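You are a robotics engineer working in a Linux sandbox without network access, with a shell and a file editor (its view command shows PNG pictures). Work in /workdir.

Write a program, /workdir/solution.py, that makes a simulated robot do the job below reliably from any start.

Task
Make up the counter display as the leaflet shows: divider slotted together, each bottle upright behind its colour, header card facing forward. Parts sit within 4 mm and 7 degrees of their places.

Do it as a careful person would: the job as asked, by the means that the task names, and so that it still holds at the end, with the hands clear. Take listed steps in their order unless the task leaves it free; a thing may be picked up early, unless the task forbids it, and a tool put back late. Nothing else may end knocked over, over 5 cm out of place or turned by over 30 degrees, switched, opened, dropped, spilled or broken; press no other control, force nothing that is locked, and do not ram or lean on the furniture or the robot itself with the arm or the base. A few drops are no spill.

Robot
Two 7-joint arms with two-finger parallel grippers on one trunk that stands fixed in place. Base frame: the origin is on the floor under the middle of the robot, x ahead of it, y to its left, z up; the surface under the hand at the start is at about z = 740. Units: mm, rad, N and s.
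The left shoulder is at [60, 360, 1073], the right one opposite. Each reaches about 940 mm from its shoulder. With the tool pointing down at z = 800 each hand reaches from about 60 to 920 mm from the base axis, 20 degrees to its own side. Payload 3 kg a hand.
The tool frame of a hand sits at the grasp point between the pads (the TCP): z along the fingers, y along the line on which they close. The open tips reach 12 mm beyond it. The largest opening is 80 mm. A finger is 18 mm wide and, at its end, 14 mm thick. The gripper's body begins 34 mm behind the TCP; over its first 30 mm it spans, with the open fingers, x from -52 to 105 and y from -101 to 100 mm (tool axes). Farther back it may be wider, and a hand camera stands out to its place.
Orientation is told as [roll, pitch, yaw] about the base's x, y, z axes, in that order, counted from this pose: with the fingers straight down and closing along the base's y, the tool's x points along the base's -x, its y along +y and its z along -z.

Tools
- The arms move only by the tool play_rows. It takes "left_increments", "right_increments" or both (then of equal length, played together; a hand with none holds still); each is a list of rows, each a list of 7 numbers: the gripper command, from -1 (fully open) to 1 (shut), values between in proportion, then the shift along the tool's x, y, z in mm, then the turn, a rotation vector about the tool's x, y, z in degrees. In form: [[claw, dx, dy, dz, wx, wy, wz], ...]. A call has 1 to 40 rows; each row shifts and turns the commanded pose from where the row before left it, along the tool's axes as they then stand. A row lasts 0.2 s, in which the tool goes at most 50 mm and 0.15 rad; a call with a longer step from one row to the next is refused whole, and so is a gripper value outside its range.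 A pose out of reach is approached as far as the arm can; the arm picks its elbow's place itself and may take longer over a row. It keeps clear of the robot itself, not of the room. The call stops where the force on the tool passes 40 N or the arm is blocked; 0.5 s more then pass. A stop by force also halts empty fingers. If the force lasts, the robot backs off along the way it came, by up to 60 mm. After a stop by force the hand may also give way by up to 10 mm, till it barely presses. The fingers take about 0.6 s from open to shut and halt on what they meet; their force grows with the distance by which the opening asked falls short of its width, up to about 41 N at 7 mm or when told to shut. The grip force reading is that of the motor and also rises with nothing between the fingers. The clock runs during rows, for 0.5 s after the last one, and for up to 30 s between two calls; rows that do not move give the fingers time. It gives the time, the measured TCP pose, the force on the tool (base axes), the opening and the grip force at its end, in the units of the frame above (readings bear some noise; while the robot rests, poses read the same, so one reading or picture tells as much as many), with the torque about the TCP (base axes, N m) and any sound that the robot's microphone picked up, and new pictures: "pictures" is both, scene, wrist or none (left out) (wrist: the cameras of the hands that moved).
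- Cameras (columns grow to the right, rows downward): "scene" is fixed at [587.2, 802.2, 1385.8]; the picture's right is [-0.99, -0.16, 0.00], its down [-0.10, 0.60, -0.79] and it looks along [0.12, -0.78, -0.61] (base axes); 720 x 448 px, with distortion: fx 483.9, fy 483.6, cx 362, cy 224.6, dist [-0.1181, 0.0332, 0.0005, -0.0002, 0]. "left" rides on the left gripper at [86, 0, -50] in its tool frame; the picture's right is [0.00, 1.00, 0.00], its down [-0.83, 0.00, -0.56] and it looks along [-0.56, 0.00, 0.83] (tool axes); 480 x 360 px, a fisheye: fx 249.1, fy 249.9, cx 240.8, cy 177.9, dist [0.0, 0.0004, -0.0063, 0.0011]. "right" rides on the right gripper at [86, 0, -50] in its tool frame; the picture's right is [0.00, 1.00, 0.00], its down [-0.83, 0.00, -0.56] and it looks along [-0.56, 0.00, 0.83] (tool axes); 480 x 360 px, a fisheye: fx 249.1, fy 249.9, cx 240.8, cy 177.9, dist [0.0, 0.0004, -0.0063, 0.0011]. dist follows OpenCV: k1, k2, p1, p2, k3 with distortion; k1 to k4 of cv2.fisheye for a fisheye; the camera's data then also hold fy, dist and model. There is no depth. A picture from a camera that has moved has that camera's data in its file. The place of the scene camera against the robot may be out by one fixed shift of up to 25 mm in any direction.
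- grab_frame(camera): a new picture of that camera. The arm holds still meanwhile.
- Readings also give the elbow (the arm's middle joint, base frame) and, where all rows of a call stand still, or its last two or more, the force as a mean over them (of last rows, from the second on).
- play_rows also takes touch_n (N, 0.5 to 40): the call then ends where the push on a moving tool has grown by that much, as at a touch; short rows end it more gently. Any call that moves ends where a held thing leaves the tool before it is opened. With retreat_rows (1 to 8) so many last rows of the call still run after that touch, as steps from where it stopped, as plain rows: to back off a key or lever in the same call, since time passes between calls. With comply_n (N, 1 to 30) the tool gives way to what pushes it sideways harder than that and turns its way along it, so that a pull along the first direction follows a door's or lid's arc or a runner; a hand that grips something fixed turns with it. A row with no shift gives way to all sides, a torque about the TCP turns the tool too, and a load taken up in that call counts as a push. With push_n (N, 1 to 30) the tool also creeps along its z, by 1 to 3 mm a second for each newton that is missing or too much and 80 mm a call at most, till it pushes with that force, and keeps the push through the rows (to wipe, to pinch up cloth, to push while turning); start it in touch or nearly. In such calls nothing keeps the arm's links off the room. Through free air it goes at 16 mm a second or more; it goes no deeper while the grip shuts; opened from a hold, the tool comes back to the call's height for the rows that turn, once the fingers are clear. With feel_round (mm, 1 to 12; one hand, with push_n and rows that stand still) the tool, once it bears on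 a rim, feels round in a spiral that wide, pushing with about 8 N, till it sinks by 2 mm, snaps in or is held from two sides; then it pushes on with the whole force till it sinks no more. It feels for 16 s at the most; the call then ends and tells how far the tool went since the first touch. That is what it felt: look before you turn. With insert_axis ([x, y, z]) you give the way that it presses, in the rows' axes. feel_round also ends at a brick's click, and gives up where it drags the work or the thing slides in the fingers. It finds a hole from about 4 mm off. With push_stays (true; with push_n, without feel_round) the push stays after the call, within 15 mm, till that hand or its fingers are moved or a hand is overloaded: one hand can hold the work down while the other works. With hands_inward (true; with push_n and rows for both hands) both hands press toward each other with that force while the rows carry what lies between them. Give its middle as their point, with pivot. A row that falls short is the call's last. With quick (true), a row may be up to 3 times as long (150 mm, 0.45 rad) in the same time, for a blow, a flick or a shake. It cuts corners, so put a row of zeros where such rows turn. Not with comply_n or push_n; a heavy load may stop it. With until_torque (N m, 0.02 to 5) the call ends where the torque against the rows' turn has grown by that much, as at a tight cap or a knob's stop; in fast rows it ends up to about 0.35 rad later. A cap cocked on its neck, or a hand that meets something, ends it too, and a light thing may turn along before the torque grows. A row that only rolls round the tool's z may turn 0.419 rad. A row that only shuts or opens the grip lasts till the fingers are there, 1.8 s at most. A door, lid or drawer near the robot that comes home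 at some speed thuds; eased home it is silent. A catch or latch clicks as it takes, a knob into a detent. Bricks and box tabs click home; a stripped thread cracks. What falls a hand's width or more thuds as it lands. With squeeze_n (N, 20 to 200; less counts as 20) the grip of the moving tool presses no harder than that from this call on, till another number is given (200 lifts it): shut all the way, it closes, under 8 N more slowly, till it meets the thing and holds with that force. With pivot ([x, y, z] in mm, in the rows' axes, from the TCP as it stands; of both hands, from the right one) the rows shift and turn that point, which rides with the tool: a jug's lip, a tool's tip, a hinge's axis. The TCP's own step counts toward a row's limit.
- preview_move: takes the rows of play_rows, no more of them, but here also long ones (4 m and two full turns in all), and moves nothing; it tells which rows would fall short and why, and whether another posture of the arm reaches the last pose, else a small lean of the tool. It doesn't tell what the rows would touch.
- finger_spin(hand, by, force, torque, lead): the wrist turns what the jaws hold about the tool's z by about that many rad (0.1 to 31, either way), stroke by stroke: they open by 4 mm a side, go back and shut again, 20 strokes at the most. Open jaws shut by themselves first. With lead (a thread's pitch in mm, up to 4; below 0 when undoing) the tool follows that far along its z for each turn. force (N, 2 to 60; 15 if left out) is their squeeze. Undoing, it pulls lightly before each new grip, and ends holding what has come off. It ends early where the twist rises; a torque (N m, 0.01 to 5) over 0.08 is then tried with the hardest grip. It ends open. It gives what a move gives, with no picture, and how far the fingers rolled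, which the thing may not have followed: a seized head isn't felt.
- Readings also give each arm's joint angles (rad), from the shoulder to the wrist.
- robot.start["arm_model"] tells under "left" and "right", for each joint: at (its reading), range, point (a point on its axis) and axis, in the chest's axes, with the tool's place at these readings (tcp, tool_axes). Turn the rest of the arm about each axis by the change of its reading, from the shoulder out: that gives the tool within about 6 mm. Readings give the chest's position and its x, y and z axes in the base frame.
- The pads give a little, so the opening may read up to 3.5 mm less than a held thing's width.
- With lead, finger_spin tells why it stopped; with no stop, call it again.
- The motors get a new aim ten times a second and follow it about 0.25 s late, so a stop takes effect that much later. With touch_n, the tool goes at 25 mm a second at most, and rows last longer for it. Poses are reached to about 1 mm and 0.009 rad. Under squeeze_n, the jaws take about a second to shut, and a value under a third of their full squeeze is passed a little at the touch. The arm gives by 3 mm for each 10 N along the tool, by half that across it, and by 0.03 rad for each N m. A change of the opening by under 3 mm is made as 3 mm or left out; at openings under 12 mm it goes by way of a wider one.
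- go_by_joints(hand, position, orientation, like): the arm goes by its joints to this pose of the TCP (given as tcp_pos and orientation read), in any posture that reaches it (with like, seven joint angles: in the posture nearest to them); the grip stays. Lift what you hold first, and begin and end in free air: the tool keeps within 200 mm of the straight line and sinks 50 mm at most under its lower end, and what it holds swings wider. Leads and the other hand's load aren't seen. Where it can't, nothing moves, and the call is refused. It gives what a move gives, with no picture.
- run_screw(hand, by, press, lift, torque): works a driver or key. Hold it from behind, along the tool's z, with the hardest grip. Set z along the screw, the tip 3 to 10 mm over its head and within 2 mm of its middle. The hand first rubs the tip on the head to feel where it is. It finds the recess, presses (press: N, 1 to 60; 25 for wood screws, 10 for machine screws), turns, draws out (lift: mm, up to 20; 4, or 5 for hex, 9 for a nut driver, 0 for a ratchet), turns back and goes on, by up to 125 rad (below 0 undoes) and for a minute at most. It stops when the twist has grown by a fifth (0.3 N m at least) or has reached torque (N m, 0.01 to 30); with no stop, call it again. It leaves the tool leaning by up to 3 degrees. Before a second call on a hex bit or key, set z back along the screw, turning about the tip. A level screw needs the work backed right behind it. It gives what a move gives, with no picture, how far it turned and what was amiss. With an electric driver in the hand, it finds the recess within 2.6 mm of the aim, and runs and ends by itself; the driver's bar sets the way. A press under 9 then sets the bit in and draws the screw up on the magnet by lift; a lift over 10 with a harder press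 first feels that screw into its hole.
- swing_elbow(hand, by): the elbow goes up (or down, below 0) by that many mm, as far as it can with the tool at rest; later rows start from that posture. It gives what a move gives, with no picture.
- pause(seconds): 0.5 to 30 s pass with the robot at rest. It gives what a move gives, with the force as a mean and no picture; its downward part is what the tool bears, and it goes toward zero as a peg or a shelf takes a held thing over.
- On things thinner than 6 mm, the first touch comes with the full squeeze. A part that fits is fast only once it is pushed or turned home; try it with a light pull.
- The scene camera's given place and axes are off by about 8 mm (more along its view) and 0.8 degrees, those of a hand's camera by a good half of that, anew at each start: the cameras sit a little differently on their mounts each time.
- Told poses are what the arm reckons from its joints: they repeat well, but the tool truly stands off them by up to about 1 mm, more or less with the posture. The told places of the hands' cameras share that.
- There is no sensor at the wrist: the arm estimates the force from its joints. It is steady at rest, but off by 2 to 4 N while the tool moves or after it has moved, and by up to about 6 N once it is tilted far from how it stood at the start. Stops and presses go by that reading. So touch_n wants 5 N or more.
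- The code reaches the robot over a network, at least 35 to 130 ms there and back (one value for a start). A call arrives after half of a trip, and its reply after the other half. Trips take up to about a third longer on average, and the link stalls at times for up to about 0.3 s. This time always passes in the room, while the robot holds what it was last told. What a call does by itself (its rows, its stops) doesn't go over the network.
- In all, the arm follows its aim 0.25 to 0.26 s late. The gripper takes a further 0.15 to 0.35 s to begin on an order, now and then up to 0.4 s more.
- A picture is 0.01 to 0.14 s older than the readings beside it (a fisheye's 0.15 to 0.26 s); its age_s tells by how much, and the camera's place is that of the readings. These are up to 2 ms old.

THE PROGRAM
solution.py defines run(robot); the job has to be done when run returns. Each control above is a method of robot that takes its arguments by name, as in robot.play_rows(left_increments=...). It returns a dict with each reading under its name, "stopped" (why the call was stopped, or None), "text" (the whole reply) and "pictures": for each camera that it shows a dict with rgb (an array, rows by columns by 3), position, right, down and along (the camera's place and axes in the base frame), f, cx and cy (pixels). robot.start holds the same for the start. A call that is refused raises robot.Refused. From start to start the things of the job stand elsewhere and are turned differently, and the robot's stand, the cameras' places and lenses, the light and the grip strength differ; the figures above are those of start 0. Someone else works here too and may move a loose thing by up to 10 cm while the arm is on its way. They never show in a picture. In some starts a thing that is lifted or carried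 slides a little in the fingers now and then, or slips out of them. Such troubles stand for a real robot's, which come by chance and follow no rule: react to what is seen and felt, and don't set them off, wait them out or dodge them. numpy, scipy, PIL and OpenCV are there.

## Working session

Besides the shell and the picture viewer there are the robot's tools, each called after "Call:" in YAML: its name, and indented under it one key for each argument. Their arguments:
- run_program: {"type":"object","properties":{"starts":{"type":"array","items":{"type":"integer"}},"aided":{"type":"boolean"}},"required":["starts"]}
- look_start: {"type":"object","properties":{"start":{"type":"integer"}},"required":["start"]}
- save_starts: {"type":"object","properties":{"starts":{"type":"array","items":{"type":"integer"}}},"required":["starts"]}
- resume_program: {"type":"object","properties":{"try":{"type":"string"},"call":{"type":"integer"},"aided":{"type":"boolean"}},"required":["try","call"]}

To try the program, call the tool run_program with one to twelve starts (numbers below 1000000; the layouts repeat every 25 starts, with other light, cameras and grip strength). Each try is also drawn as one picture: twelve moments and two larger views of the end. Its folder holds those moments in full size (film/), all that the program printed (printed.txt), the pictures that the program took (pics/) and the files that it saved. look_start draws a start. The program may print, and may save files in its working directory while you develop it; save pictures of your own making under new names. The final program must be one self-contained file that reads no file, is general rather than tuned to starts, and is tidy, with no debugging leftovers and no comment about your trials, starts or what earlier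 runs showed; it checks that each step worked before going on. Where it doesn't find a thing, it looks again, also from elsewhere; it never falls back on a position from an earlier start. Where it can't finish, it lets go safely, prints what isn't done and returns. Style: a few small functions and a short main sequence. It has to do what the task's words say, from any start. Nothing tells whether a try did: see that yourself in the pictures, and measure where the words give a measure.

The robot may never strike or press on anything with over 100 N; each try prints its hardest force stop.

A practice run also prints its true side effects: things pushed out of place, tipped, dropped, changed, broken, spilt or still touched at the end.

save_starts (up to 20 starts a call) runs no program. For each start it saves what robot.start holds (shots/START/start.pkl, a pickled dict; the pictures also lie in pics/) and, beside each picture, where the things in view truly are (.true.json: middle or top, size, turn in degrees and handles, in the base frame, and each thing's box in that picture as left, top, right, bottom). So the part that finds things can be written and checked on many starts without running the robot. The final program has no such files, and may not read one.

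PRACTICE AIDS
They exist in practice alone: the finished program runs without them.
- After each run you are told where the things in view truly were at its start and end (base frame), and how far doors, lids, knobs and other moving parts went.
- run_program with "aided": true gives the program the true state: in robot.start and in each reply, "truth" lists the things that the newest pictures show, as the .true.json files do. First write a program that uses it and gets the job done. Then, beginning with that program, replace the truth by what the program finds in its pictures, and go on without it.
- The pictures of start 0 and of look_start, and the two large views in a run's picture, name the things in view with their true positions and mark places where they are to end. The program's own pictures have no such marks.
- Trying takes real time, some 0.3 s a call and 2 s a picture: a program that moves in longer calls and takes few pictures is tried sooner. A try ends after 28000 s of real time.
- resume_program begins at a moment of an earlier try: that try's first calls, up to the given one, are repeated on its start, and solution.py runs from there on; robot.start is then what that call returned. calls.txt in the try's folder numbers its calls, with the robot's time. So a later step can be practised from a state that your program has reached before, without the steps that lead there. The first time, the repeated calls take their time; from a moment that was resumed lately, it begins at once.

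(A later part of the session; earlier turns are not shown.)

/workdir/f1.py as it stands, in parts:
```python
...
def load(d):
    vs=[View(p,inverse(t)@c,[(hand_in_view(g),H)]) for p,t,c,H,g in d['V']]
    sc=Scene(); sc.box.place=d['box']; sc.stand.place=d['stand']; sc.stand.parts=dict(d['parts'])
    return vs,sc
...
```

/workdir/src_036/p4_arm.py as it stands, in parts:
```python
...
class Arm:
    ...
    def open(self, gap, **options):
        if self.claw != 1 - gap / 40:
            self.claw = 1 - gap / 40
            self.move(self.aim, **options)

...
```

```bash
cd /workdir && grep -e SETBACK -e STOPPED -e MISSED -e ASTRAY -e Error -e "looks right False" -e "from side" runs/037*/log.txt | cut -c1-170; grep -h tilt runs/037*/log.txt | tr '\n' ';'; echo; grep -n -A75 "find_card long" runs/037_start28/log.txt | head -100 | cut -c1-170
```

```text
runs/037_start25/log.txt:165 looks right False
runs/037_start25/log.txt:170 from side [-3.1 -2.5 -11.8] 0.96 near [-0.8 -0.3 0.4] 0.64
runs/037_start25/log.txt:181 from side [-0.0 0.9 0.2] 0.91 near [-0.1 0.9 0.3] 0.91
runs/037_start25/log.txt:316 SETBACK something slipped out of the right hand
runs/037_start25/log.txt:526 SETBACK a bottle doesn't go in
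runs/037_start28/log.txt:175 from side [1.8 -0.4 0.5] 0.86 near [1.7 -0.3 0.5] 0.86
runs/037_start28/log.txt:178 SETBACK the long strip doesn't stand
runs/037_start28/log.txt:181 SETBACK the long strip doesn't stand
runs/037_start28/log.txt:183 SETBACK the long strip doesn't stand
runs/037_start28/log.txt:185 SETBACK the long strip doesn't stand
runs/037_start28/log.txt:187 SETBACK the long strip doesn't stand
runs/037_start28/log.txt:189 SETBACK the long strip doesn't stand
runs/037_start28/log.txt:189 STOPPED the long strip doesn't stand
runs/037_start32/log.txt:79 SETBACK the box is not where it was
runs/037_start34/log.txt:262 looks right False
runs/037_start34/log.txt:267 from side [11.2 -18.7 -57.7] 0.90 near [10.8 -0.7 2.4] 0.56
runs/037_start34/log.txt:270   l [799.4 177.8 782.4 0.0 0.0 -62.1] e [1.3 0.0 5.1 0.2 0.2 -0.0] g 3.00 F (-1.00 -2.30 11.80) ASTRAY
runs/037_start34/log.txt:272   l [794.8 186.4 772.0 0.0 0.0 -62.1] e [-1.9 -0.1 -5.6 -0.1 -0.3 0.1] g 8.00 F (-0.30 -1.10 -0.50) ASTRAY
runs/037_start34/log.txt:279 from side [4.3 -0.1 1.0] 0.95 near [4.2 -0.1 1.0] 0.95
runs/037_start34/log.txt:602 SETBACK a pink bottle is not where it was
runs/037_start35/log.txt:232 from side [-0.6 0.1 1.0] 0.85 near [-0.7 0.2 1.4] 0.83
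runs/037_start45/log.txt:308 SETBACK a bottle doesn't go in
runs/037_start45/log.txt:389 SETBACK a bottle doesn't go in
runs/037_start45/log.txt:452 SETBACK something slipped out of the right hand
runs/037_start45/log.txt:596 looks right False
runs/037_start45/log.txt:601 from side [-3.5 0.3 -0.4] 0.90 near [-3.5 0.4 -0.4] 0.90
runs/037_start45/log.txt:604 looks right False
runs/037_start46/log.txt:70 SETBACK the stand is not where it was
runs/037_start49/log.txt:509 looks right False
runs/037_start49/log.txt:514 from side [0.0 -0.0 0.1] 0.92 near [0.0 -0.0 0.1] 0.92
runs/037_start49/log.txt:517 looks right False
140 tilt (-1 -1 -1);140 tilt (0 0 -1);163 tilt (-2 -2 -2);141 tilt (1 1 1);156 tilt (-5 -3 12);166 tilt (6 6 6);117 tilt (2 2 2);179 tilt (-7 -7 -7);140 tilt (-2 -2 -1);140 tilt (-1 -1 -1);140 tilt (0 0 -1);148 tilt (-1 -1 -1);140 tilt (-1 -1 -1);
104:114 find_card long strip [0.5 55.0 8.0 -0.2 0.0 0.0] 0.91
105-115   l [731.7 321.6 940.0 0.0 -0.0 -41.9] e [-0.6 -0.1 0.1 -0.1 -0.0 0.3] g 22.40 F (1.10 0.20 0.40) 
106-116   l [731.6 321.7 990.0 -0.0 -0.0 -41.8] e [-0.8 0.2 0.4 0.0 -0.0 0.2] g 22.40 F (0.50 -0.90 0.50) 
107-117   l swing [749.7 276.4 990.0 -0.2 -0.0 -86.8] e [0.3 0.3 -0.4 -0.2 -0.1 -0.1] 
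108-118   l [749.7 276.4 815.0 -0.2 0.0 -86.8] e [-0.7 0.4 1.5 0.2 0.2 0.1] g 22.40 F (-0.60 0.60 1.10) 
109-120 confirm stand [691.5 329.4 -86.8] moved [-0.2 0.0 0.0] 0.89
110-121   l [749.8 276.5 815.4 -0.2 0.0 -86.8] e [-0.4 0.3 0.7 0.1 0.2 0.1] g 22.40 F (-0.10 0.90 0.70) 
111-122   l [749.7 276.5 780.0 -0.2 0.0 -86.8] e [-0.1 0.2 -0.4 0.1 0.2 0.1] g 22.40 F (-0.50 0.10 -0.30) 
112-123   l [749.7 276.6 779.9 -0.2 0.1 -86.8] e [-0.2 0.2 0.0 0.4 -0.2 0.1] g 3.00 F (-0.70 0.20 0.70) 
113-124   l [621.9 111.8 971.9 0.0 -0.1 -49.2] e [-0.5 0.3 0.3 -0.0 -0.1 -0.1] g 3.00 F (-0.20 -1.10 -0.80) 
114-126 confirm box [617.8 109.0 129.8] moved [-0.2 1.4 -1.0] 0.92
115-126 looks right True
116-127   l [654.4 70.5 972.0 0.0 3.9 -50.2] e [-0.7 0.5 -0.3 -0.1 0.0 -0.2] g 3.00 F (0.20 -0.90 -1.60) 
117-128   l [654.4 70.5 842.1 0.0 3.9 -50.2] e [0.0 0.1 -0.5 -0.1 -0.1 -0.2] g 3.00 F (-0.90 -0.60 1.70) 
118-129   l [658.7 65.4 778.9 0.0 -0.1 -50.2] e [0.6 0.4 -0.3 -0.1 -0.0 0.3] g 3.00 F (-1.10 -0.90 -0.40) 
119-130   l [658.7 65.4 769.9 0.0 -0.1 -50.2] e [0.5 0.5 5.7 -0.2 -0.0 0.3] g 3.00 F (-0.50 0.30 0.30) stopped in row 5 (left hand): the force on the tool changed by as m
120-130 seated [4.5 0.1 -0.3 -0.2 -0.0 0.3]
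121-133   l [659.4 65.3 775.6 -0.2 -0.1 -49.9] e [0.1 0.1 0.0 0.1 0.0 0.0] g 4.20 F (-0.40 0.20 0.00) 
122-135   l [659.4 65.3 775.6 -0.2 -0.1 -49.9] e [0.0 0.1 0.0 -0.0 0.0 -0.0] g 8.00 F (-0.40 0.20 0.10) 
123-141 tilt (1 1 1)
124-142   l [659.4 65.3 775.6 -0.2 -0.1 -49.9] e [0.0 0.0 0.0 -0.0 0.0 -0.0] g 16.00 F (-0.40 0.20 0.00) 
125-143   l [659.5 65.4 810.6 -0.2 -0.1 -49.9] e [-0.9 -0.5 -0.3 -0.0 0.0 -0.0] g 16.00 F (0.30 -1.50 -0.70) 
126-144   l [659.3 65.5 990.0 -0.2 -0.1 -49.9] e [-0.7 -0.7 -0.3 0.1 0.0 -0.0] g 16.00 F (-0.40 0.30 -0.80) 
127-145   l [659.0 65.5 989.9 -0.2 -0.1 -49.9] e [-0.3 -0.4 0.7 0.1 -0.1 -0.0] g 80.20 F (-0.60 1.20 0.90) 
128-146   l swing [617.8 109.0 990.0 0.0 0.0 -95.2] e [-0.2 -0.2 0.4 0.2 0.0 -0.3] 
129-147   l [617.8 109.0 940.0 0.0 0.0 -95.2] e [0.2 0.3 -0.6 -0.3 0.2 0.3] g 80.20 F (0.60 -0.20 -0.40) 
130-149 confirm box [622.3 106.0 130.6] moved [-5.3 -1.5 0.8] 0.97
131:149 find_card long strip [0.4 -1.4 4.0 0.0 0.0 179.5] 0.68
132-150   l [617.8 109.0 990.0 -0.1 0.0 -95.1] e [-0.1 -0.3 0.2 -0.1 0.1 0.2] g 80.20 F (-0.80 1.20 -0.70) 
133-151   l swing [567.3 312.4 990.0 0.0 0.0 -41.8] e [0.7 -0.8 -0.2 -0.1 0.0 0.2] 
134-152   l [567.3 312.4 940.0 0.0 0.0 -41.8] e [-0.2 0.7 0.2 0.3 0.2 -0.3] g 80.20 F (-0.80 -0.70 1.40) 
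135-154 confirm stand [691.3 329.3 -86.7] moved [0.1 -0.2 0.1] 0.95
136-154 find_card short strip 1 [1.2 -109.5 8.0 0.0 0.0 -0.0] 0.95
137-155   l [567.3 312.5 940.0 0.1 0.1 -41.9] e [-0.1 0.4 0.0 0.2 0.2 -0.2] g 21.70 F (-0.80 -0.70 1.40) 
138-156   l [567.4 312.6 990.0 0.1 0.1 -41.9] e [-0.5 1.3 0.7 0.2 0.0 -0.2] g 21.70 F (0.10 -1.20 -0.70) 
139-157   l swing [583.1 302.0 990.0 0.0 -0.0 -86.7] e [0.4 0.3 0.1 -0.1 0.2 0.1] 
140-158   l [583.1 302.0 815.0 0.0 -0.0 -86.7] e [0.5 0.3 0.7 0.1 0.0 0.0] g 21.70 F (0.40 -0.70 0.80) 
141-160 confirm stand [691.3 328.5 -86.9] moved [0.8 -0.1 -0.2] 0.90
142-161   l [583.0 301.6 815.2 0.0 0.0 -86.9] e [-0.1 0.1 0.4 0.1 -0.0 -0.4] g 21.70 F (0.40 -0.30 0.00) 
143-162   l [583.0 301.6 780.0 0.0 0.0 -86.9] e [-0.1 0.1 0.1 0.1 -0.1 -0.3] g 21.70 F (0.20 -1.70 -0.50) 
144-163   l [583.0 301.6 780.0 0.0 -0.0 -87.0] e [-0.1 0.1 -0.0 0.1 -0.1 0.3] g 3.00 F (0.40 -1.90 0.10) 
145-164   l [650.9 130.4 902.0 0.0 -0.1 -139.4] e [0.5 0.1 -0.2 0.0 -0.2 0.1] g 3.00 F (1.10 0.30 -1.00) 
146-166 confirm box [622.2 105.6 130.5] moved [-0.2 0.4 -0.1] 0.96
147-166 corner -0.30 0.15 1.02 -0.42
148-166 looks right True
149-166 long [0.4 1.7 0.0 0.0 0.0 -0.4] 0.67
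150-167   l [611.3 85.2 901.9 0.0 3.9 -139.5] e [-0.9 -1.2 0.4 -0.1 -0.1 0.1] g 3.00 F (-0.90 -0.60 0.30) 
151-168   l [611.3 85.2 848.4 0.0 3.9 -139.5] e [0.2 -0.0 0.6 -0.0 -0.2 0.1] g 3.00 F (-0.90 0.10 0.30) 
152-169   l [605.7 92.2 779.0 0.0 -0.1 -139.5] e [0.0 0.3 22.8 0.2 0.1 -0.0] g 3.00 F (-0.20 -0.20 0.20) stopped in row 35 (left hand): the force on the tool changed by a
153-169 seated [1.9 0.4 25.8 0.2 0.1 -0.0]
154-170   l [605.9 92.0 866.8 0.2 0.0 -139.5] e [-0.0 -0.8 -0.5 -0.0 0.1 -0.0] g 3.00 F (0.00 0.10 0.40) 
155-171   l [515.5 -3.2 980.0 0.0 0.0 -59.9] e [-0.7 0.6 -0.1 -0.1 0.3 -0.2] g 3.00 F (1.10 -1.50 1.40) 
156-172   r swing [313.8 -146.1 1000.0 -0.0 -30.0 40.1] e [-0.5 -0.4 -0.2 -0.2 -0.2 0.1] 
157-175   r swing [400.0 -500.0 1060.0 0.0 0.0 0.0] e [0.1 -0.2 -0.3 -0.0 0.1 0.1] 
158-175 from side [1.8 -0.4 0.5] 0.86 near [1.7 -0.3 0.5] 0.86
159-176   l [651.9 131.0 902.0 0.0 0.0 -139.5] e [-0.4 -0.2 -0.3 -0.2 -0.3 -0.1] g 3.00 F (-0.40 -1.60 0.70) 
160-178 confirm box [619.7 102.8 129.9] moved [-0.5 3.7 -0.6] 0.96
161-178 corner -2.30 0.70 1.06 -0.40
162-178 looks right True
163-178 long [0.5 1.3 0.0 0.0 0.0 -0.2] 0.30
164-178 SETBACK the long strip doesn't stand
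165-179   l [647.5 126.9 902.0 0.0 0.0 -140.1] e [0.3 -0.3 0.0 0.2 0.3 0.1] g 3.00 F (-1.30 0.10 1.10) 
166-181 confirm box [619.7 102.6 129.8] moved [-0.1 0.1 -0.0] 0.95
167-181 corner 0.30 0.05 1.02 -0.44
168-181 looks right True
169-181 long [0.6 -1.9 0.0 0.0 0.0 -0.2] 0.27
170-181 SETBACK the long strip doesn't stand
171-183 confirm box [619.6 102.6 129.9] moved [-0.0 0.0 0.0] 0.95
172-183 corner -0.00 -0.00 1.08 -0.43
173-183 looks right True
174-183 long [-0.2 -1.9 0.0 0.0 0.0 -0.0] 0.32
175-183 SETBACK the long strip doesn't stand
176-185 confirm box [619.7 102.6 129.8] moved [-0.0 -0.1 -0.1] 0.96
177-185 corner -0.00 -0.00 1.00 -0.41
178-185 looks right True
179-185 long [-0.4 -2.0 0.0 0.0 0.0 -0.1] 0.35
180-185 SETBACK the long strip doesn't stand
181-187 confirm box [619.6 102.6 129.9] moved [0.0 0.0 0.0] 0.95
182-187 corner -0.00 -0.00 1.02 -0.42
183-187 looks right True
184-187 long [-0.3 -2.0 0.0 0.0 0.0 -0.0] 0.33
185-187 SETBACK the long strip doesn't stand
186-189 confirm box [619.6 102.5 129.9] moved [-0.0 0.0 0.0] 0.95
187-189 corner 0.10 -0.00 1.03 -0.44
188-189 looks right True
189-189 long [-0.4 -2.1 0.0 0.0 0.0 0.0] 0.33
190-189 SETBACK the long strip doesn't stand
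191-189 STOPPED the long strip doesn't stand
192-189 set down [476.2 268.8 772.0 0.0 0.0 -128.3]
193-190   l [476.2 268.8 812.0 0.0 0.0 -128.3] e [0.1 -0.1 -0.1 -0.1 -0.3 -0.1] g 3.00 F (-0.50 -0.50 1.40) 
194-191   l [476.2 268.8 766.0 0.0 0.0 -128.3] e [-0.2 -0.1 6.3 -0.2 0.1 -0.2] g 3.00 F (-0.70 -0.80 1.10) stopped in row 12 (left hand): the force on the tool changed by
195-192   l [476.3 269.0 772.3 -0.2 0.1 -128.5] e [-0.0 0.2 0.0 -0.0 0.0 0.0] g 23.90 F (-0.50 -0.90 0.90) 
196-193   l [476.4 268.8 817.3 -0.2 0.1 -128.5] e [-0.2 -0.4 -0.4 0.0 0.1 0.0] g 23.90 F (1.30 0.30 1.20) 
197-194   l [476.4 268.9 990.0 -0.2 0.1 -128.5] e [0.1 -1.0 0.3 0.0 0.1 0.0] g 23.90 F (2.10 -0.20 0.20) 
198-195   l swing [400.0 500.0 1060.0 0.0 0.0 0.0] e [-0.6 0.3 0.0 -0.1 0.1 -0.1] 
199-195 cpu 32.61
```

```bash
cd /workdir && sed -n 160,172p runs/037_start28/calls.txt | cut -c1-200; cat > solution.py <<'E'
import pickle, numpy as np
def run(robot):
    rec = pickle.load(open('/workdir/runs/037_start28/rec.pkl', 'rb'))
    name, kw, _ = rec['calls'][168]
    rows = kw['left_increments']
    def show(tag, r):
        g = robot.grab_frame(camera='left')
        print(tag, np.round(r['left_tcp_pos'], 1), r['left_ft_force'], r.get('stopped') and 'STOP', [(t['name'][:5], np.round(t['centre'], 1).tolist(), t['yaw'], t['tilt']) for t in g['truth'] if t['centre'][1] < 200 and ('strip' in t['name'] or 'box' in t['name'])])
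    show('start', robot.start)
    for a, b in ((0, 6), (6, 12), (12, 20), (20, 27), (27, 31), (31, 33), (33, 36)):
        r = robot.play_rows(left_increments=rows[a:b], touch_n=7)
        show(b, r)
        if r['stopped']: break
E
```

```text
160 229.5 s grab_frame
161 230.5 s play_rows
162 232.4 s play_rows
163 233.6 s play_rows
164 237.2 s play_rows
165 238.2 s pause
166 238.3 s grab_frame
167 240.0 s play_rows
168 242.7 s play_rows
169 250.3 s play_rows
170 254.2 s play_rows
171 258.2 s play_rows
172 262.1 s go_by_joints
```

Call:
resume_program:
  try: "037_start28"
  call: 168
  aided: true

```text
start 28: the program ran to its end; ended at 254 s after 15 calls; force stops 0; side effects: wj strip is still touched; picture: runs/038_start28/film.png
truly, at the start (base frame, mm): counter box middle [620.0, 122.0, 771.0], turned 101.0 degrees; long divider strip middle [747.0, 333.0, 777.0], turned -87.0 degrees; short divider strip middle [582.0, 324.0, 777.0], turned -87.0 degrees; short divider strip middle [637.0, 327.0, 777.0], turned -87.0 degrees; short divider strip middle [692.0, 330.0, 777.0], turned -87.0 degrees; header card middle [800.0, 336.0, 833.0], turned -87.0 degrees; blue display bottle middle [496.0, -132.0, 797.0], turned -148.0 degrees; white display bottle middle [488.0, -215.0, 797.0], turned -98.0 degrees; pink display bottle middle [509.0, -339.0, 797.0], turned -86.0 degrees; orange display bottle middle [639.0, -82.0, 797.0], turned -100.0 degrees; blue display bottle middle [575.0, -327.0, 797.0], turned -89.0 degrees; white display bottle middle [720.0, -70.0, 797.0], turned -100.0 degrees; orange display bottle middle [715.0, -258.0, 797.0], turned -112.0 degrees; pink display bottle middle [774.0, -321.0, 797.0], turned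 -95.0 degrees; purple display bottle middle [575.0, -232.0, 797.0], turned -67.0 degrees; strip stand middle [692.0, 330.0, 752.0], turned -87.0 degrees
truly, at the end (base frame, mm): counter box middle [620.0, 104.0, 771.0], turned 130.0 degrees; long divider strip middle [623.0, 107.0, 773.0], turned -50.0 degrees; short divider strip middle [622.0, 107.0, 785.0], turned -139.0 degrees; header card middle [798.0, 422.0, 830.0], turned -87.0 degrees; blue display bottle middle [496.0, -132.0, 797.0], turned -148.0 degrees; white display bottle middle [488.0, -215.0, 797.0], turned -98.0 degrees; pink display bottle middle [509.0, -339.0, 797.0], turned -86.0 degrees; orange display bottle middle [639.0, -82.0, 797.0], turned -100.0 degrees; blue display bottle middle [575.0, -327.0, 797.0], turned -89.0 degrees; white display bottle middle [720.0, -70.0, 797.0], turned -100.0 degrees; orange display bottle middle [715.0, -258.0, 797.0], turned -112.0 degrees; pink display bottle middle [774.0, -321.0, 797.0], turned -95.0 degrees; strip stand middle [692.0, 330.0, 752.0], turned -87.0 degrees; leaflet middle [869.0, -18.0, 873.0], turned -94.0 degrees; purple display bottle middle [575.0, -232.0, 797.0], turned -67.0 degrees
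start [611.2  85.  849.1] [-0.9, 0.1, 0.3] None [('count', [623.0, 107.0, 771.0], 131.0, 0), ('long ', [624.0, 108.0, 773.0], -50.0, 0), ('short', [628.0, 100.0, 847.0], -139.0, 4)]
6 [611.   84.9 827.2] [0.0, -0.2, 0.0] None [('count', [623.0, 107.0, 771.0], 131.0, 0), ('long ', [624.0, 108.0, 773.0], -50.0, 0), ('short', [628.0, 100.0, 826.0], -139.0, 4)]
12 [613.2  86.9 820.3] [-0.8, -1.6, 1.3] None [('count', [623.0, 107.0, 771.0], 131.0, 0), ('long ', [625.0, 109.0, 773.0], -50.0, 2), ('short', [630.0, 102.0, 819.0], -139.0, 4)]
20 [609.6  84.2 819.6] [-0.3, -0.4, 0.1] None [('count', [619.0, 103.0, 771.0], 130.0, 0), ('long ', [621.0, 105.0, 773.0], -51.0, 2), ('short', [627.0, 99.0, 817.0], -139.0, 2)]
27 [610.4  84.4 810.8] [-1.6, 0.4, 1.5] None [('count', [619.0, 103.0, 771.0], 130.0, 0), ('long ', [621.0, 105.0, 773.0], -51.0, 2), ('short', [627.0, 99.0, 808.0], -139.0, 0)]
31 [606.   92.9 810.9] [-0.7, -1.3, 0.1] None [('count', [620.0, 104.0, 771.0], 130.0, 0), ('long ', [621.0, 106.0, 773.0], -50.0, 0), ('short', [623.0, 107.0, 808.0], -139.0, 0)]
33 [605.8  92.7 802. ] [-0.2, 0.2, 1.3] None [('count', [620.0, 104.0, 771.0], 130.0, 0), ('long ', [621.0, 106.0, 773.0], -50.0, 0), ('short', [623.0, 107.0, 799.0], -139.0, 0)]
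36 [605.5  92.8 788.3] [-0.7, -0.5, 1.1] None [('count', [620.0, 104.0, 771.0], 130.0, 0), ('long ', [623.0, 107.0, 773.0], -50.0, 4), ('short', [622.0, 107.0, 785.0], -139.0, 0)]
```

```bash
cd /workdir && for d in runs/037* runs/034*; do echo $d; awk '/seated/&&n<4{print "   ",$0; n++; m=1} /confirm box/&&m{print "      ",$0; m=0} / long \[/{print "   ",$0}' $d/log.txt | sed -e 's/confirm box \[[^]]*\]//' | cut -c1-60 | tr '\n' ' ' | sed -e 's/  */ /g' -e 's/ 0.0 0.0 0.0//g' | sed -E 's/[0-9]+ (seated|long|moved)/\1/g'; echo; done
```

```text
runs/037_start25
 seated [4.5 0.5 0.7 0.0 0.2 -0.2] moved [5.3 0.4 0.5] 0.96 long [-0.5 1.1 -0.5] 0.78 seated [2.2 -0.7 -0.3 -0.2 0.1 0.2] moved [0.1 3.4 -1.1] 0.98 long [-0.3 -0.3 -0.1] 0.70 seated [2.4 -0.2 0.0 -0.2 0.3 0.3] moved [-0.9 1.7 -1.0] 0.98 long [0.7 -0.2 0.6] 0.79 seated [2.2 -0.0 -0.1] moved [0.8 1.6 0.8] 0.98 
runs/037_start26
 seated [3.8 0.2 0.2 -0.1 0.1 -0.1] moved [-3.0 0.0 0.0] 0.96 long [-0.6 -1.7 -0.1] 0.65 seated [1.6 0.2 -0.1 0.1 0.1 0.0] moved [-0.6 0.1 0.0] 0.98 long [-0.8 -0.9 0.1] 0.71 seated [1.6 0.5 0.3 0.1 0.2 -0.0] moved [-0.6 0.2 -0.3] 0.98 long [0.3 -0.7 0.7] 0.63 seated [1.6 -0.5 0.3 0.1 -0.0 -0.0] moved [1.6 1.1 0.6] 0.97 
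runs/037_start27
 seated [4.2 -0.6 0.2 -0.2 0.0 0.2] moved [2.9 0.8 0.3] 0.98 long [-0.3 -1.7 0.1] 0.85 seated [1.9 -0.2 -0.4 -0.3 0.2 -0.1] moved [0.4 -3.3 -0.9] 0.96 long [-0.8 0.9 0.6] 0.89 seated [2.3 0.3 0.0 -0.0 0.3 0.1] moved [-0.3 -1.3 0.4] 0.98 long [-0.3 -0.7 -0.1] 0.86 seated [1.9 0.5 0.0 0.1 0.3 0.3] moved [0.5 -1.7 -0.9] 0.96 
runs/037_start28
 seated [4.5 0.1 -0.3 -0.2 -0.0 0.3] moved [-5.3 -1.5 0.8] 0.97 long [0.4 1.7 -0.4] 0.67 seated [1.9 0.4 25.8 0.2 0.1 -0.0] moved [-0.5 3.7 -0.6] 0.96 long [0.5 1.3 -0.2] 0.30 long [0.6 -1.9 -0.2] 0.27 long [-0.2 -1.9 -0.0] 0.32 long [-0.4 -2.0 -0.1] 0.35 long [-0.3 -2.0 -0.0] 0.33 long [-0.4 -2.1 0.0] 0.33 
runs/037_start32
 seated [3.9 0.6 0.3 0.2 0.3 -0.1] moved [-4.5 -0.6 -0.1] 0.98 long [0.4 0.3 0.0] 0.78 seated [2.6 0.2 -0.1 -0.0 -0.1 -0.3] moved [-0.4 3.7 -1.2] 0.95 long [-0.3 0.5 -0.3] 0.75 seated [1.0 -0.1 -0.4 -0.2 -0.1 -0.0] moved [-0.9 2.2 -1.0] 0.97 long [-0.1 0.4 -0.1] 0.64 seated [2.0 -0.1 0.2 -0.2 0.2 0.0] moved [-0.6 2.1 0.9] 0.96 
runs/037_start33
 seated [4.0 0.3 -0.4 0.2 -0.1 -0.0] moved [4.7 -0.5 0.0] 0.98 long [-0.4 1.2 -0.2] 0.75 seated [2.0 0.2 -0.0 0.0 0.2 -0.1] moved [-0.7 2.7 -0.5] 0.97 long [-0.0 0.3 -0.1] 0.72 seated [2.1 0.2 -0.2 -0.1 -0.0 0.1] moved [-0.6 1.4 -0.7] 0.97 long [0.0 0.2 0.1] 0.82 seated [2.3 0.2 -0.1 -0.0 -0.2 -0.1] moved [-0.6 1.3 1.0] 0.97 
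runs/037_start34
 seated [3.7 1.0 -0.3 -0.2 -0.1 0.2] moved [3.8 -0.2 0.2] 0.97 long [-0.7 -0.6 -0.1] 0.90 seated [1.8 -0.0 0.1 0.2 0.2 -0.0] moved [-0.6 1.2 -0.5] 0.97 long [-0.4 -0.2 -0.1] 0.86 seated [3.5 -0.2 0.0 -0.1 -0.0 0.1] moved [-0.7 1.9 -1.2] 0.97 long [0.6 -0.2 -0.3] 0.93 seated [2.3 0.2 -1.1 0.0 0.2 0.3] moved [1.3 -1.8 -0.9] 0.97 
runs/037_start35
 seated [4.2 0.5 -0.3 -0.3 -0.1 -0.1] moved [4.0 -0.2 0.1] 0.95 long [-0.6 2.0 -0.6] 0.58 seated [2.2 -0.5 0.6 -0.0 -0.0 0.1] moved [-0.3 3.2 -1.0] 0.95 long [-0.1 0.6 0.2] 0.69 seated [1.8 0.8 0.2 0.0 0.2 0.1] moved [-0.3 2.0 -1.0] 0.97 long [-0.1 0.9 0.1] 0.59 seated [0.5 -0.3 23.3 0.0 0.3 0.1] moved [0.8 1.5 1.0] 0.95 long [-0.4 0.8 0.1] 0.55 
runs/037_start37
 seated [3.2 0.7 -0.2 -0.1 -0.1 -0.3] moved [5.4 -0.7 0.1] 0.97 long [-0.4 0.5 -0.4] 0.70 seated [1.9 0.8 0.0 -0.1 0.1 0.1] moved [-0.5 2.9 0.3] 0.97 long [-0.2 0.5 -0.9] 0.66 seated [1.4 0.0 0.6 -0.2 0.2 0.1] moved [-0.6 1.9 -1.2] 0.96 long [0.2 0.6 -0.1] 0.65 seated [1.5 -0.2 0.1 -0.0 0.2 0.1] moved [1.3 2.2 0.9] 0.96 
runs/037_start45
 seated [3.3 0.7 0.3 -0.1 0.2 0.1] moved [3.3 0.0 0.0] 0.97 long [-0.6 0.3 -0.4] 0.80 seated [2.8 0.4 -0.2 -0.1 0.1 0.2] moved [-0.2 3.4 -0.9] 0.97 long [-0.4 0.1 -0.3] 0.80 seated [1.6 0.1 0.3 0.3 0.2 0.1] moved [0.3 1.6 -1.0] 0.97 long [-0.4 0.1 0.2] 0.73 seated [1.5 -0.4 0.0 -0.0 0.1 0.1] moved [-1.1 -2.8 -1.2] 0.97 
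runs/037_start46
 seated [3.4 0.2 0.5 0.1 0.2 -0.0] moved [3.9 -0.7 0.2] 0.98 long [-0.2 1.5 -0.1] 0.78 seated [1.8 -0.6 -0.5 0.0 0.2 -0.1] moved [-0.0 3.3 -0.1] 0.96 long [-0.0 1.0 -0.5] 0.78 seated [2.6 -0.6 -0.1 -0.3 0.1 -0.0] moved [-0.9 3.0 -1.4] 0.96 long [0.3 0.5 0.0] 0.71 seated [1.8 0.4 -0.1 0.0 0.1 -0.1] moved [-0.3 2.1 1.1] 0.95 
runs/037_start49
 seated [3.9 -0.3 0.3 -0.0 0.0 0.0] moved [4.7 0.2 0.2] 0.98 long [-0.5 -0.8 -0.0] 0.85 seated [2.3 -0.3 0.2 0.3 0.1 -0.0] moved [-0.3 1.5 -0.1] 0.98 long [-0.3 -0.6 0.2] 0.83 seated [2.7 -0.0 -0.0 0.1 -0.0 0.0] moved [0.4 1.4 -0.8] 0.98 long [-0.3 -0.6 0.2] 0.79 seated [1.8 -0.1 0.4 0.2 0.2 -0.0] moved [-0.4 -3.2 -1.5] 0.97 
runs/034_start10
 seated [4.1 -0.6 -0.0 -0.1 -0.1 -0.1] moved [4.5 -0.6 0.3] 0.97 long [-0.2 -0.4 -0.6] 0.73 seated [2.6 -0.3 -0.1 -0.2 0.0 -0.1] moved [0.1 3.0 -0.6] 0.97 long [-0.2 -0.1 -0.6] 0.81 seated [2.8 0.6 0.1 -0.1 0.1 0.3] moved [-0.6 2.4 -1.2] 0.98 long [-0.2 -0.3 -0.2] 0.87 seated [2.6 -0.4 0.1 -0.1 0.2 0.3] moved [0.9 2.1 0.8] 0.98 
runs/034_start21
 seated [3.8 0.6 0.3 0.1 0.1 0.1] moved [5.9 -0.7 0.3] 0.98 long [-0.3 0.6 -0.3] 0.65 seated [1.6 0.6 -0.1 0.0 0.1 -0.1] moved [-0.2 2.1 -0.3] 0.96 long [-0.5 0.8 -0.3] 0.68 seated [2.3 0.0 0.3 0.1 0.2 -0.2] moved [-0.5 2.8 -1.4] 0.95 long [0.2 0.4 0.2] 0.70 seated [1.5 0.5 -0.1 -0.0 0.1 0.2] moved [-0.4 1.9 1.0] 0.94 
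runs/034_start3
 seated [3.6 0.6 0.3 0.2 0.2 -0.2] moved [-4.2 -1.5 0.6] 0.95 long [0.8 1.5 -0.3] 0.63 seated [2.2 0.5 -0.2 0.1 -0.0 -0.0] moved [0.2 3.7 0.2] 0.96 long [0.2 1.3 -0.8] 0.64 seated [2.4 0.4 0.3 0.0 -0.1 -0.2] moved [-0.0 2.5 -1.2] 0.96 long [0.8 1.0 -0.1] 0.54 seated [2.4 0.8 -0.1 0.2 -0.1 0.1] moved [-0.5 2.5 1.5] 0.96 
runs/034_start9
 seated [4.0 1.1 0.4 0.1 0.1 0.1] moved [5.1 -0.5 0.1] 0.96 long [-0.7 0.5 -0.0] 0.79 seated [2.1 -0.2 -0.1 -0.0 0.2 0.1] moved [0.0 -1.9 0.0] 0.96 long [-0.3 0.6 -0.1] 0.76 seated [3.1 0.3 0.0 0.2 -0.1 0.2] moved [-0.7 2.5 -1.3] 0.97 long [0.5 0.1 0.0] 0.76 seated [1.5 0.0 0.0 0.1 0.0 -0.1] moved [0.7 -1.3 -0.5] 0.94 
```

```bash
cd /workdir && grep -n -B12 -A8 "from side" runs/037_start35/log.txt | cut -c1-150; grep -e corner -e "looks right" runs/037_start45/log.txt runs/037_start49/log.txt | tail -24 | cut -c1-100
```

```text
205-223 confirm box [655.6 26.4 -120.2] moved [-0.1 0.3 0.1] 0.95
206-223 corner 1.20 1.35 0.99 -0.80
207-223 looks right True
208-223 long [-0.1 0.9 0.0 0.0 0.0 0.1] 0.59
209-224   l [653.1 -15.4 901.7 -0.0 3.9 -30.2] e [-0.8 0.1 -1.3 -0.0 -0.2 0.1] g 3.00 F (-2.30 1.10 -1.20) 
210-225   l [653.1 -15.4 848.6 -0.0 3.9 -30.2] e [0.3 -0.3 -1.6 -0.0 0.2 0.1] g 3.00 F (-0.80 -0.10 0.40) 
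211-226   l [648.3 -23.1 779.0 0.0 -0.1 -30.2] e [-1.3 -0.2 20.2 0.0 0.3 0.1] g 3.00 F (-0.60 0.50 -0.10) stopped in row 34 (left hand): the force on 
212-226 seated [0.5 -0.3 23.3 0.0 0.3 0.1]
213-227   l [647.0 -22.6 864.2 0.0 0.2 -30.1] e [0.9 0.5 0.3 0.0 -0.1 0.0] g 3.00 F (0.30 -0.90 0.00) 
214-228   l [612.2 172.9 980.0 0.0 0.0 -54.5] e [1.1 0.1 0.6 0.4 -0.1 -0.0] g 3.00 F (-0.50 1.00 1.40) 
215-229   r swing [424.9 11.6 1000.0 0.0 -30.0 45.5] e [0.7 -0.0 -0.0 0.1 -0.1 -0.0] 
216-232   r swing [400.0 -500.0 1060.0 0.0 0.0 0.0] e [-0.8 -0.5 -0.9 0.4 -0.1 0.1] 
217:232 from side [-0.6 0.1 1.0] 0.85 near [-0.7 0.2 1.4] 0.83
218-233   l [601.0 5.8 902.0 0.0 0.0 -30.2] e [0.5 -0.3 -0.2 0.2 0.0 -0.1] g 3.00 F (0.20 1.10 -0.60) 
219-235 confirm box [656.5 25.0 -119.2] moved [0.8 1.5 1.0] 0.95
220-235 corner 2.70 0.85 1.00 -0.81
221-235 looks right True
222-235 long [-0.4 0.8 0.0 0.0 0.0 0.1] 0.55
223-236   l [655.0 -16.2 901.9 0.0 4.0 -29.2] e [-0.1 -0.2 0.2 0.2 -0.3 -0.2] g 3.00 F (0.30 0.00 -1.30) 
224-237   l [655.0 -16.2 848.6 0.0 4.0 -29.2] e [0.2 0.2 0.0 0.2 -0.3 -0.2] g 3.00 F (-0.40 0.60 0.00) 
225-238   l [650.3 -23.9 779.0 0.0 0.0 -29.2] e [0.4 0.1 -0.6 -0.3 0.2 -0.1] g 3.00 F (0.30 0.70 0.10) 
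runs/037_start45/log.txt:125 looks right True
runs/037_start45/log.txt:165 corner 0.30 0.95 1.16 -0.61
runs/037_start45/log.txt:165 looks right True
runs/037_start45/log.txt:194 corner 0.50 1.25 1.15 -0.62
runs/037_start45/log.txt:194 looks right True
runs/037_start45/log.txt:223 corner -2.60 -0.00 1.22 -0.45
runs/037_start45/log.txt:223 looks right True
runs/037_start45/log.txt:596 no corner 0.90 0.08
runs/037_start45/log.txt:596 looks right False
runs/037_start45/log.txt:604 no corner 0.84 0.10
runs/037_start45/log.txt:604 looks right False
runs/037_start49/log.txt:125 looks right True
runs/037_start49/log.txt:165 corner -0.20 0.15 1.30 -0.67
runs/037_start49/log.txt:165 looks right True
runs/037_start49/log.txt:194 corner -0.20 0.80 1.33 -0.70
runs/037_start49/log.txt:194 looks right True
runs/037_start49/log.txt:223 corner -0.90 -0.00 1.33 -0.52
runs/037_start49/log.txt:223 looks right True
runs/037_start49/log.txt:509 no corner 0.80 0.17
runs/037_start49/log.txt:509 looks right False
runs/037_start49/log.txt:517 no corner 0.70 0.20
runs/037_start49/log.txt:517 looks right False
```

```bash
cd /workdir && cat > solution.py <<'E'
import pickle, numpy as np
def run(robot):
    rec = pickle.load(open('/workdir/runs/037_start28/rec.pkl', 'rb'))
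    name, kw, _ = rec['calls'][168]
    def show(tag, r):
        g = robot.grab_frame(camera='left')
        print(tag, np.round(r['left_tcp_pos'], 1), r['left_ft_force'], r.get('stopped') and r['stopped'][:18], [(t['name'][:5], np.round(t['centre'], 1).tolist(), t['yaw'], t['tilt']) for t in g['truth'] if t['centre'][1] < 200 and ('strip' in t['name'] or 'box' in t['name'])])
    show('same', robot.play_rows(**kw))
    show('wait', robot.pause(seconds=1))
    for k in range(3):
        r = robot.play_rows(left_increments=[[1, 0, 0, 1.5, 0, 0, 0]] * 5, touch_n=7)
        show(k, r)
E
```

```text
(no output)
```

Call:
resume_program:
  try: "037_start28"
  call: 168
  aided: true

```text
start 28: the program ran to its end; ended at 257 s after 10 calls; force stops 0; side effects: wj strip is still touched; picture: runs/039_start28/film.png
truly, at the start (base frame, mm): counter box middle [620.0, 122.0, 771.0], turned 101.0 degrees; long divider strip middle [747.0, 333.0, 777.0], turned -87.0 degrees; short divider strip middle [582.0, 324.0, 777.0], turned -87.0 degrees; short divider strip middle [637.0, 327.0, 777.0], turned -87.0 degrees; short divider strip middle [692.0, 330.0, 777.0], turned -87.0 degrees; header card middle [800.0, 336.0, 833.0], turned -87.0 degrees; blue display bottle middle [496.0, -132.0, 797.0], turned -148.0 degrees; white display bottle middle [488.0, -215.0, 797.0], turned -98.0 degrees; pink display bottle middle [509.0, -339.0, 797.0], turned -86.0 degrees; orange display bottle middle [639.0, -82.0, 797.0], turned -100.0 degrees; blue display bottle middle [575.0, -327.0, 797.0], turned -89.0 degrees; white display bottle middle [720.0, -70.0, 797.0], turned -100.0 degrees; orange display bottle middle [715.0, -258.0,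 797.0], turned -112.0 degrees; pink display bottle middle [774.0, -321.0, 797.0], turned -95.0 degrees; purple display bottle middle [575.0, -232.0, 797.0], turned -67.0 degrees; strip stand middle [692.0, 330.0, 752.0], turned -87.0 degrees
truly, at the end (base frame, mm): counter box middle [620.0, 104.0, 771.0], turned 130.0 degrees; long divider strip middle [633.0, 116.0, 745.0], turned -50.0 degrees; short divider strip middle [623.0, 107.0, 776.0], turned -139.0 degrees; header card middle [798.0, 422.0, 830.0], turned -87.0 degrees; blue display bottle middle [496.0, -132.0, 797.0], turned -148.0 degrees; white display bottle middle [488.0, -215.0, 797.0], turned -98.0 degrees; pink display bottle middle [509.0, -339.0, 797.0], turned -86.0 degrees; orange display bottle middle [639.0, -82.0, 797.0], turned -100.0 degrees; blue display bottle middle [575.0, -327.0, 797.0], turned -89.0 degrees; white display bottle middle [720.0, -70.0, 797.0], turned -100.0 degrees; orange display bottle middle [715.0, -258.0, 797.0], turned -112.0 degrees; pink display bottle middle [774.0, -321.0, 797.0], turned -95.0 degrees; strip stand middle [692.0, 330.0, 752.0], turned -87.0 degrees; leaflet middle [869.0, -18.0, 873.0], turned -94.0 degrees; purple display bottle middle [575.0, -232.0, 797.0], turned -67.0 degrees
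same [605.8  92.3 801.6] [-0.2, -0.2, 0.2] stopped in row 35  [('count', [620.0, 104.0, 771.0], 130.0, 0), ('long ', [633.0, 116.0, 745.0], -50.0, 90), ('short', [623.0, 107.0, 799.0], -139.0, 0)]
wait [606.   92.3 802. ] [-0.1, -0.3, 0.0] None [('count', [620.0, 104.0, 771.0], 130.0, 0), ('long ', [633.0, 116.0, 745.0], -50.0, 90), ('short', [623.0, 107.0, 799.0], -139.0, 0)]
0 [606.   92.  794.2] [-0.6, -1.3, 0.5] None [('count', [620.0, 104.0, 771.0], 130.0, 0), ('long ', [633.0, 116.0, 745.0], -50.0, 90), ('short', [623.0, 106.0, 791.0], -139.0, 0)]
1 [606.   92.1 787.2] [0.1, -0.9, 0.2] None [('count', [620.0, 104.0, 771.0], 130.0, 0), ('long ', [633.0, 116.0, 745.0], -50.0, 90), ('short', [623.0, 107.0, 784.0], -139.0, 0)]
2 [605.9  92.1 779.4] [0.0, 0.3, -0.8] None [('count', [620.0, 104.0, 771.0], 130.0, 0), ('long ', [633.0, 116.0, 745.0], -50.0, 90), ('short', [623.0, 107.0, 776.0], -139.0, 0)]
```

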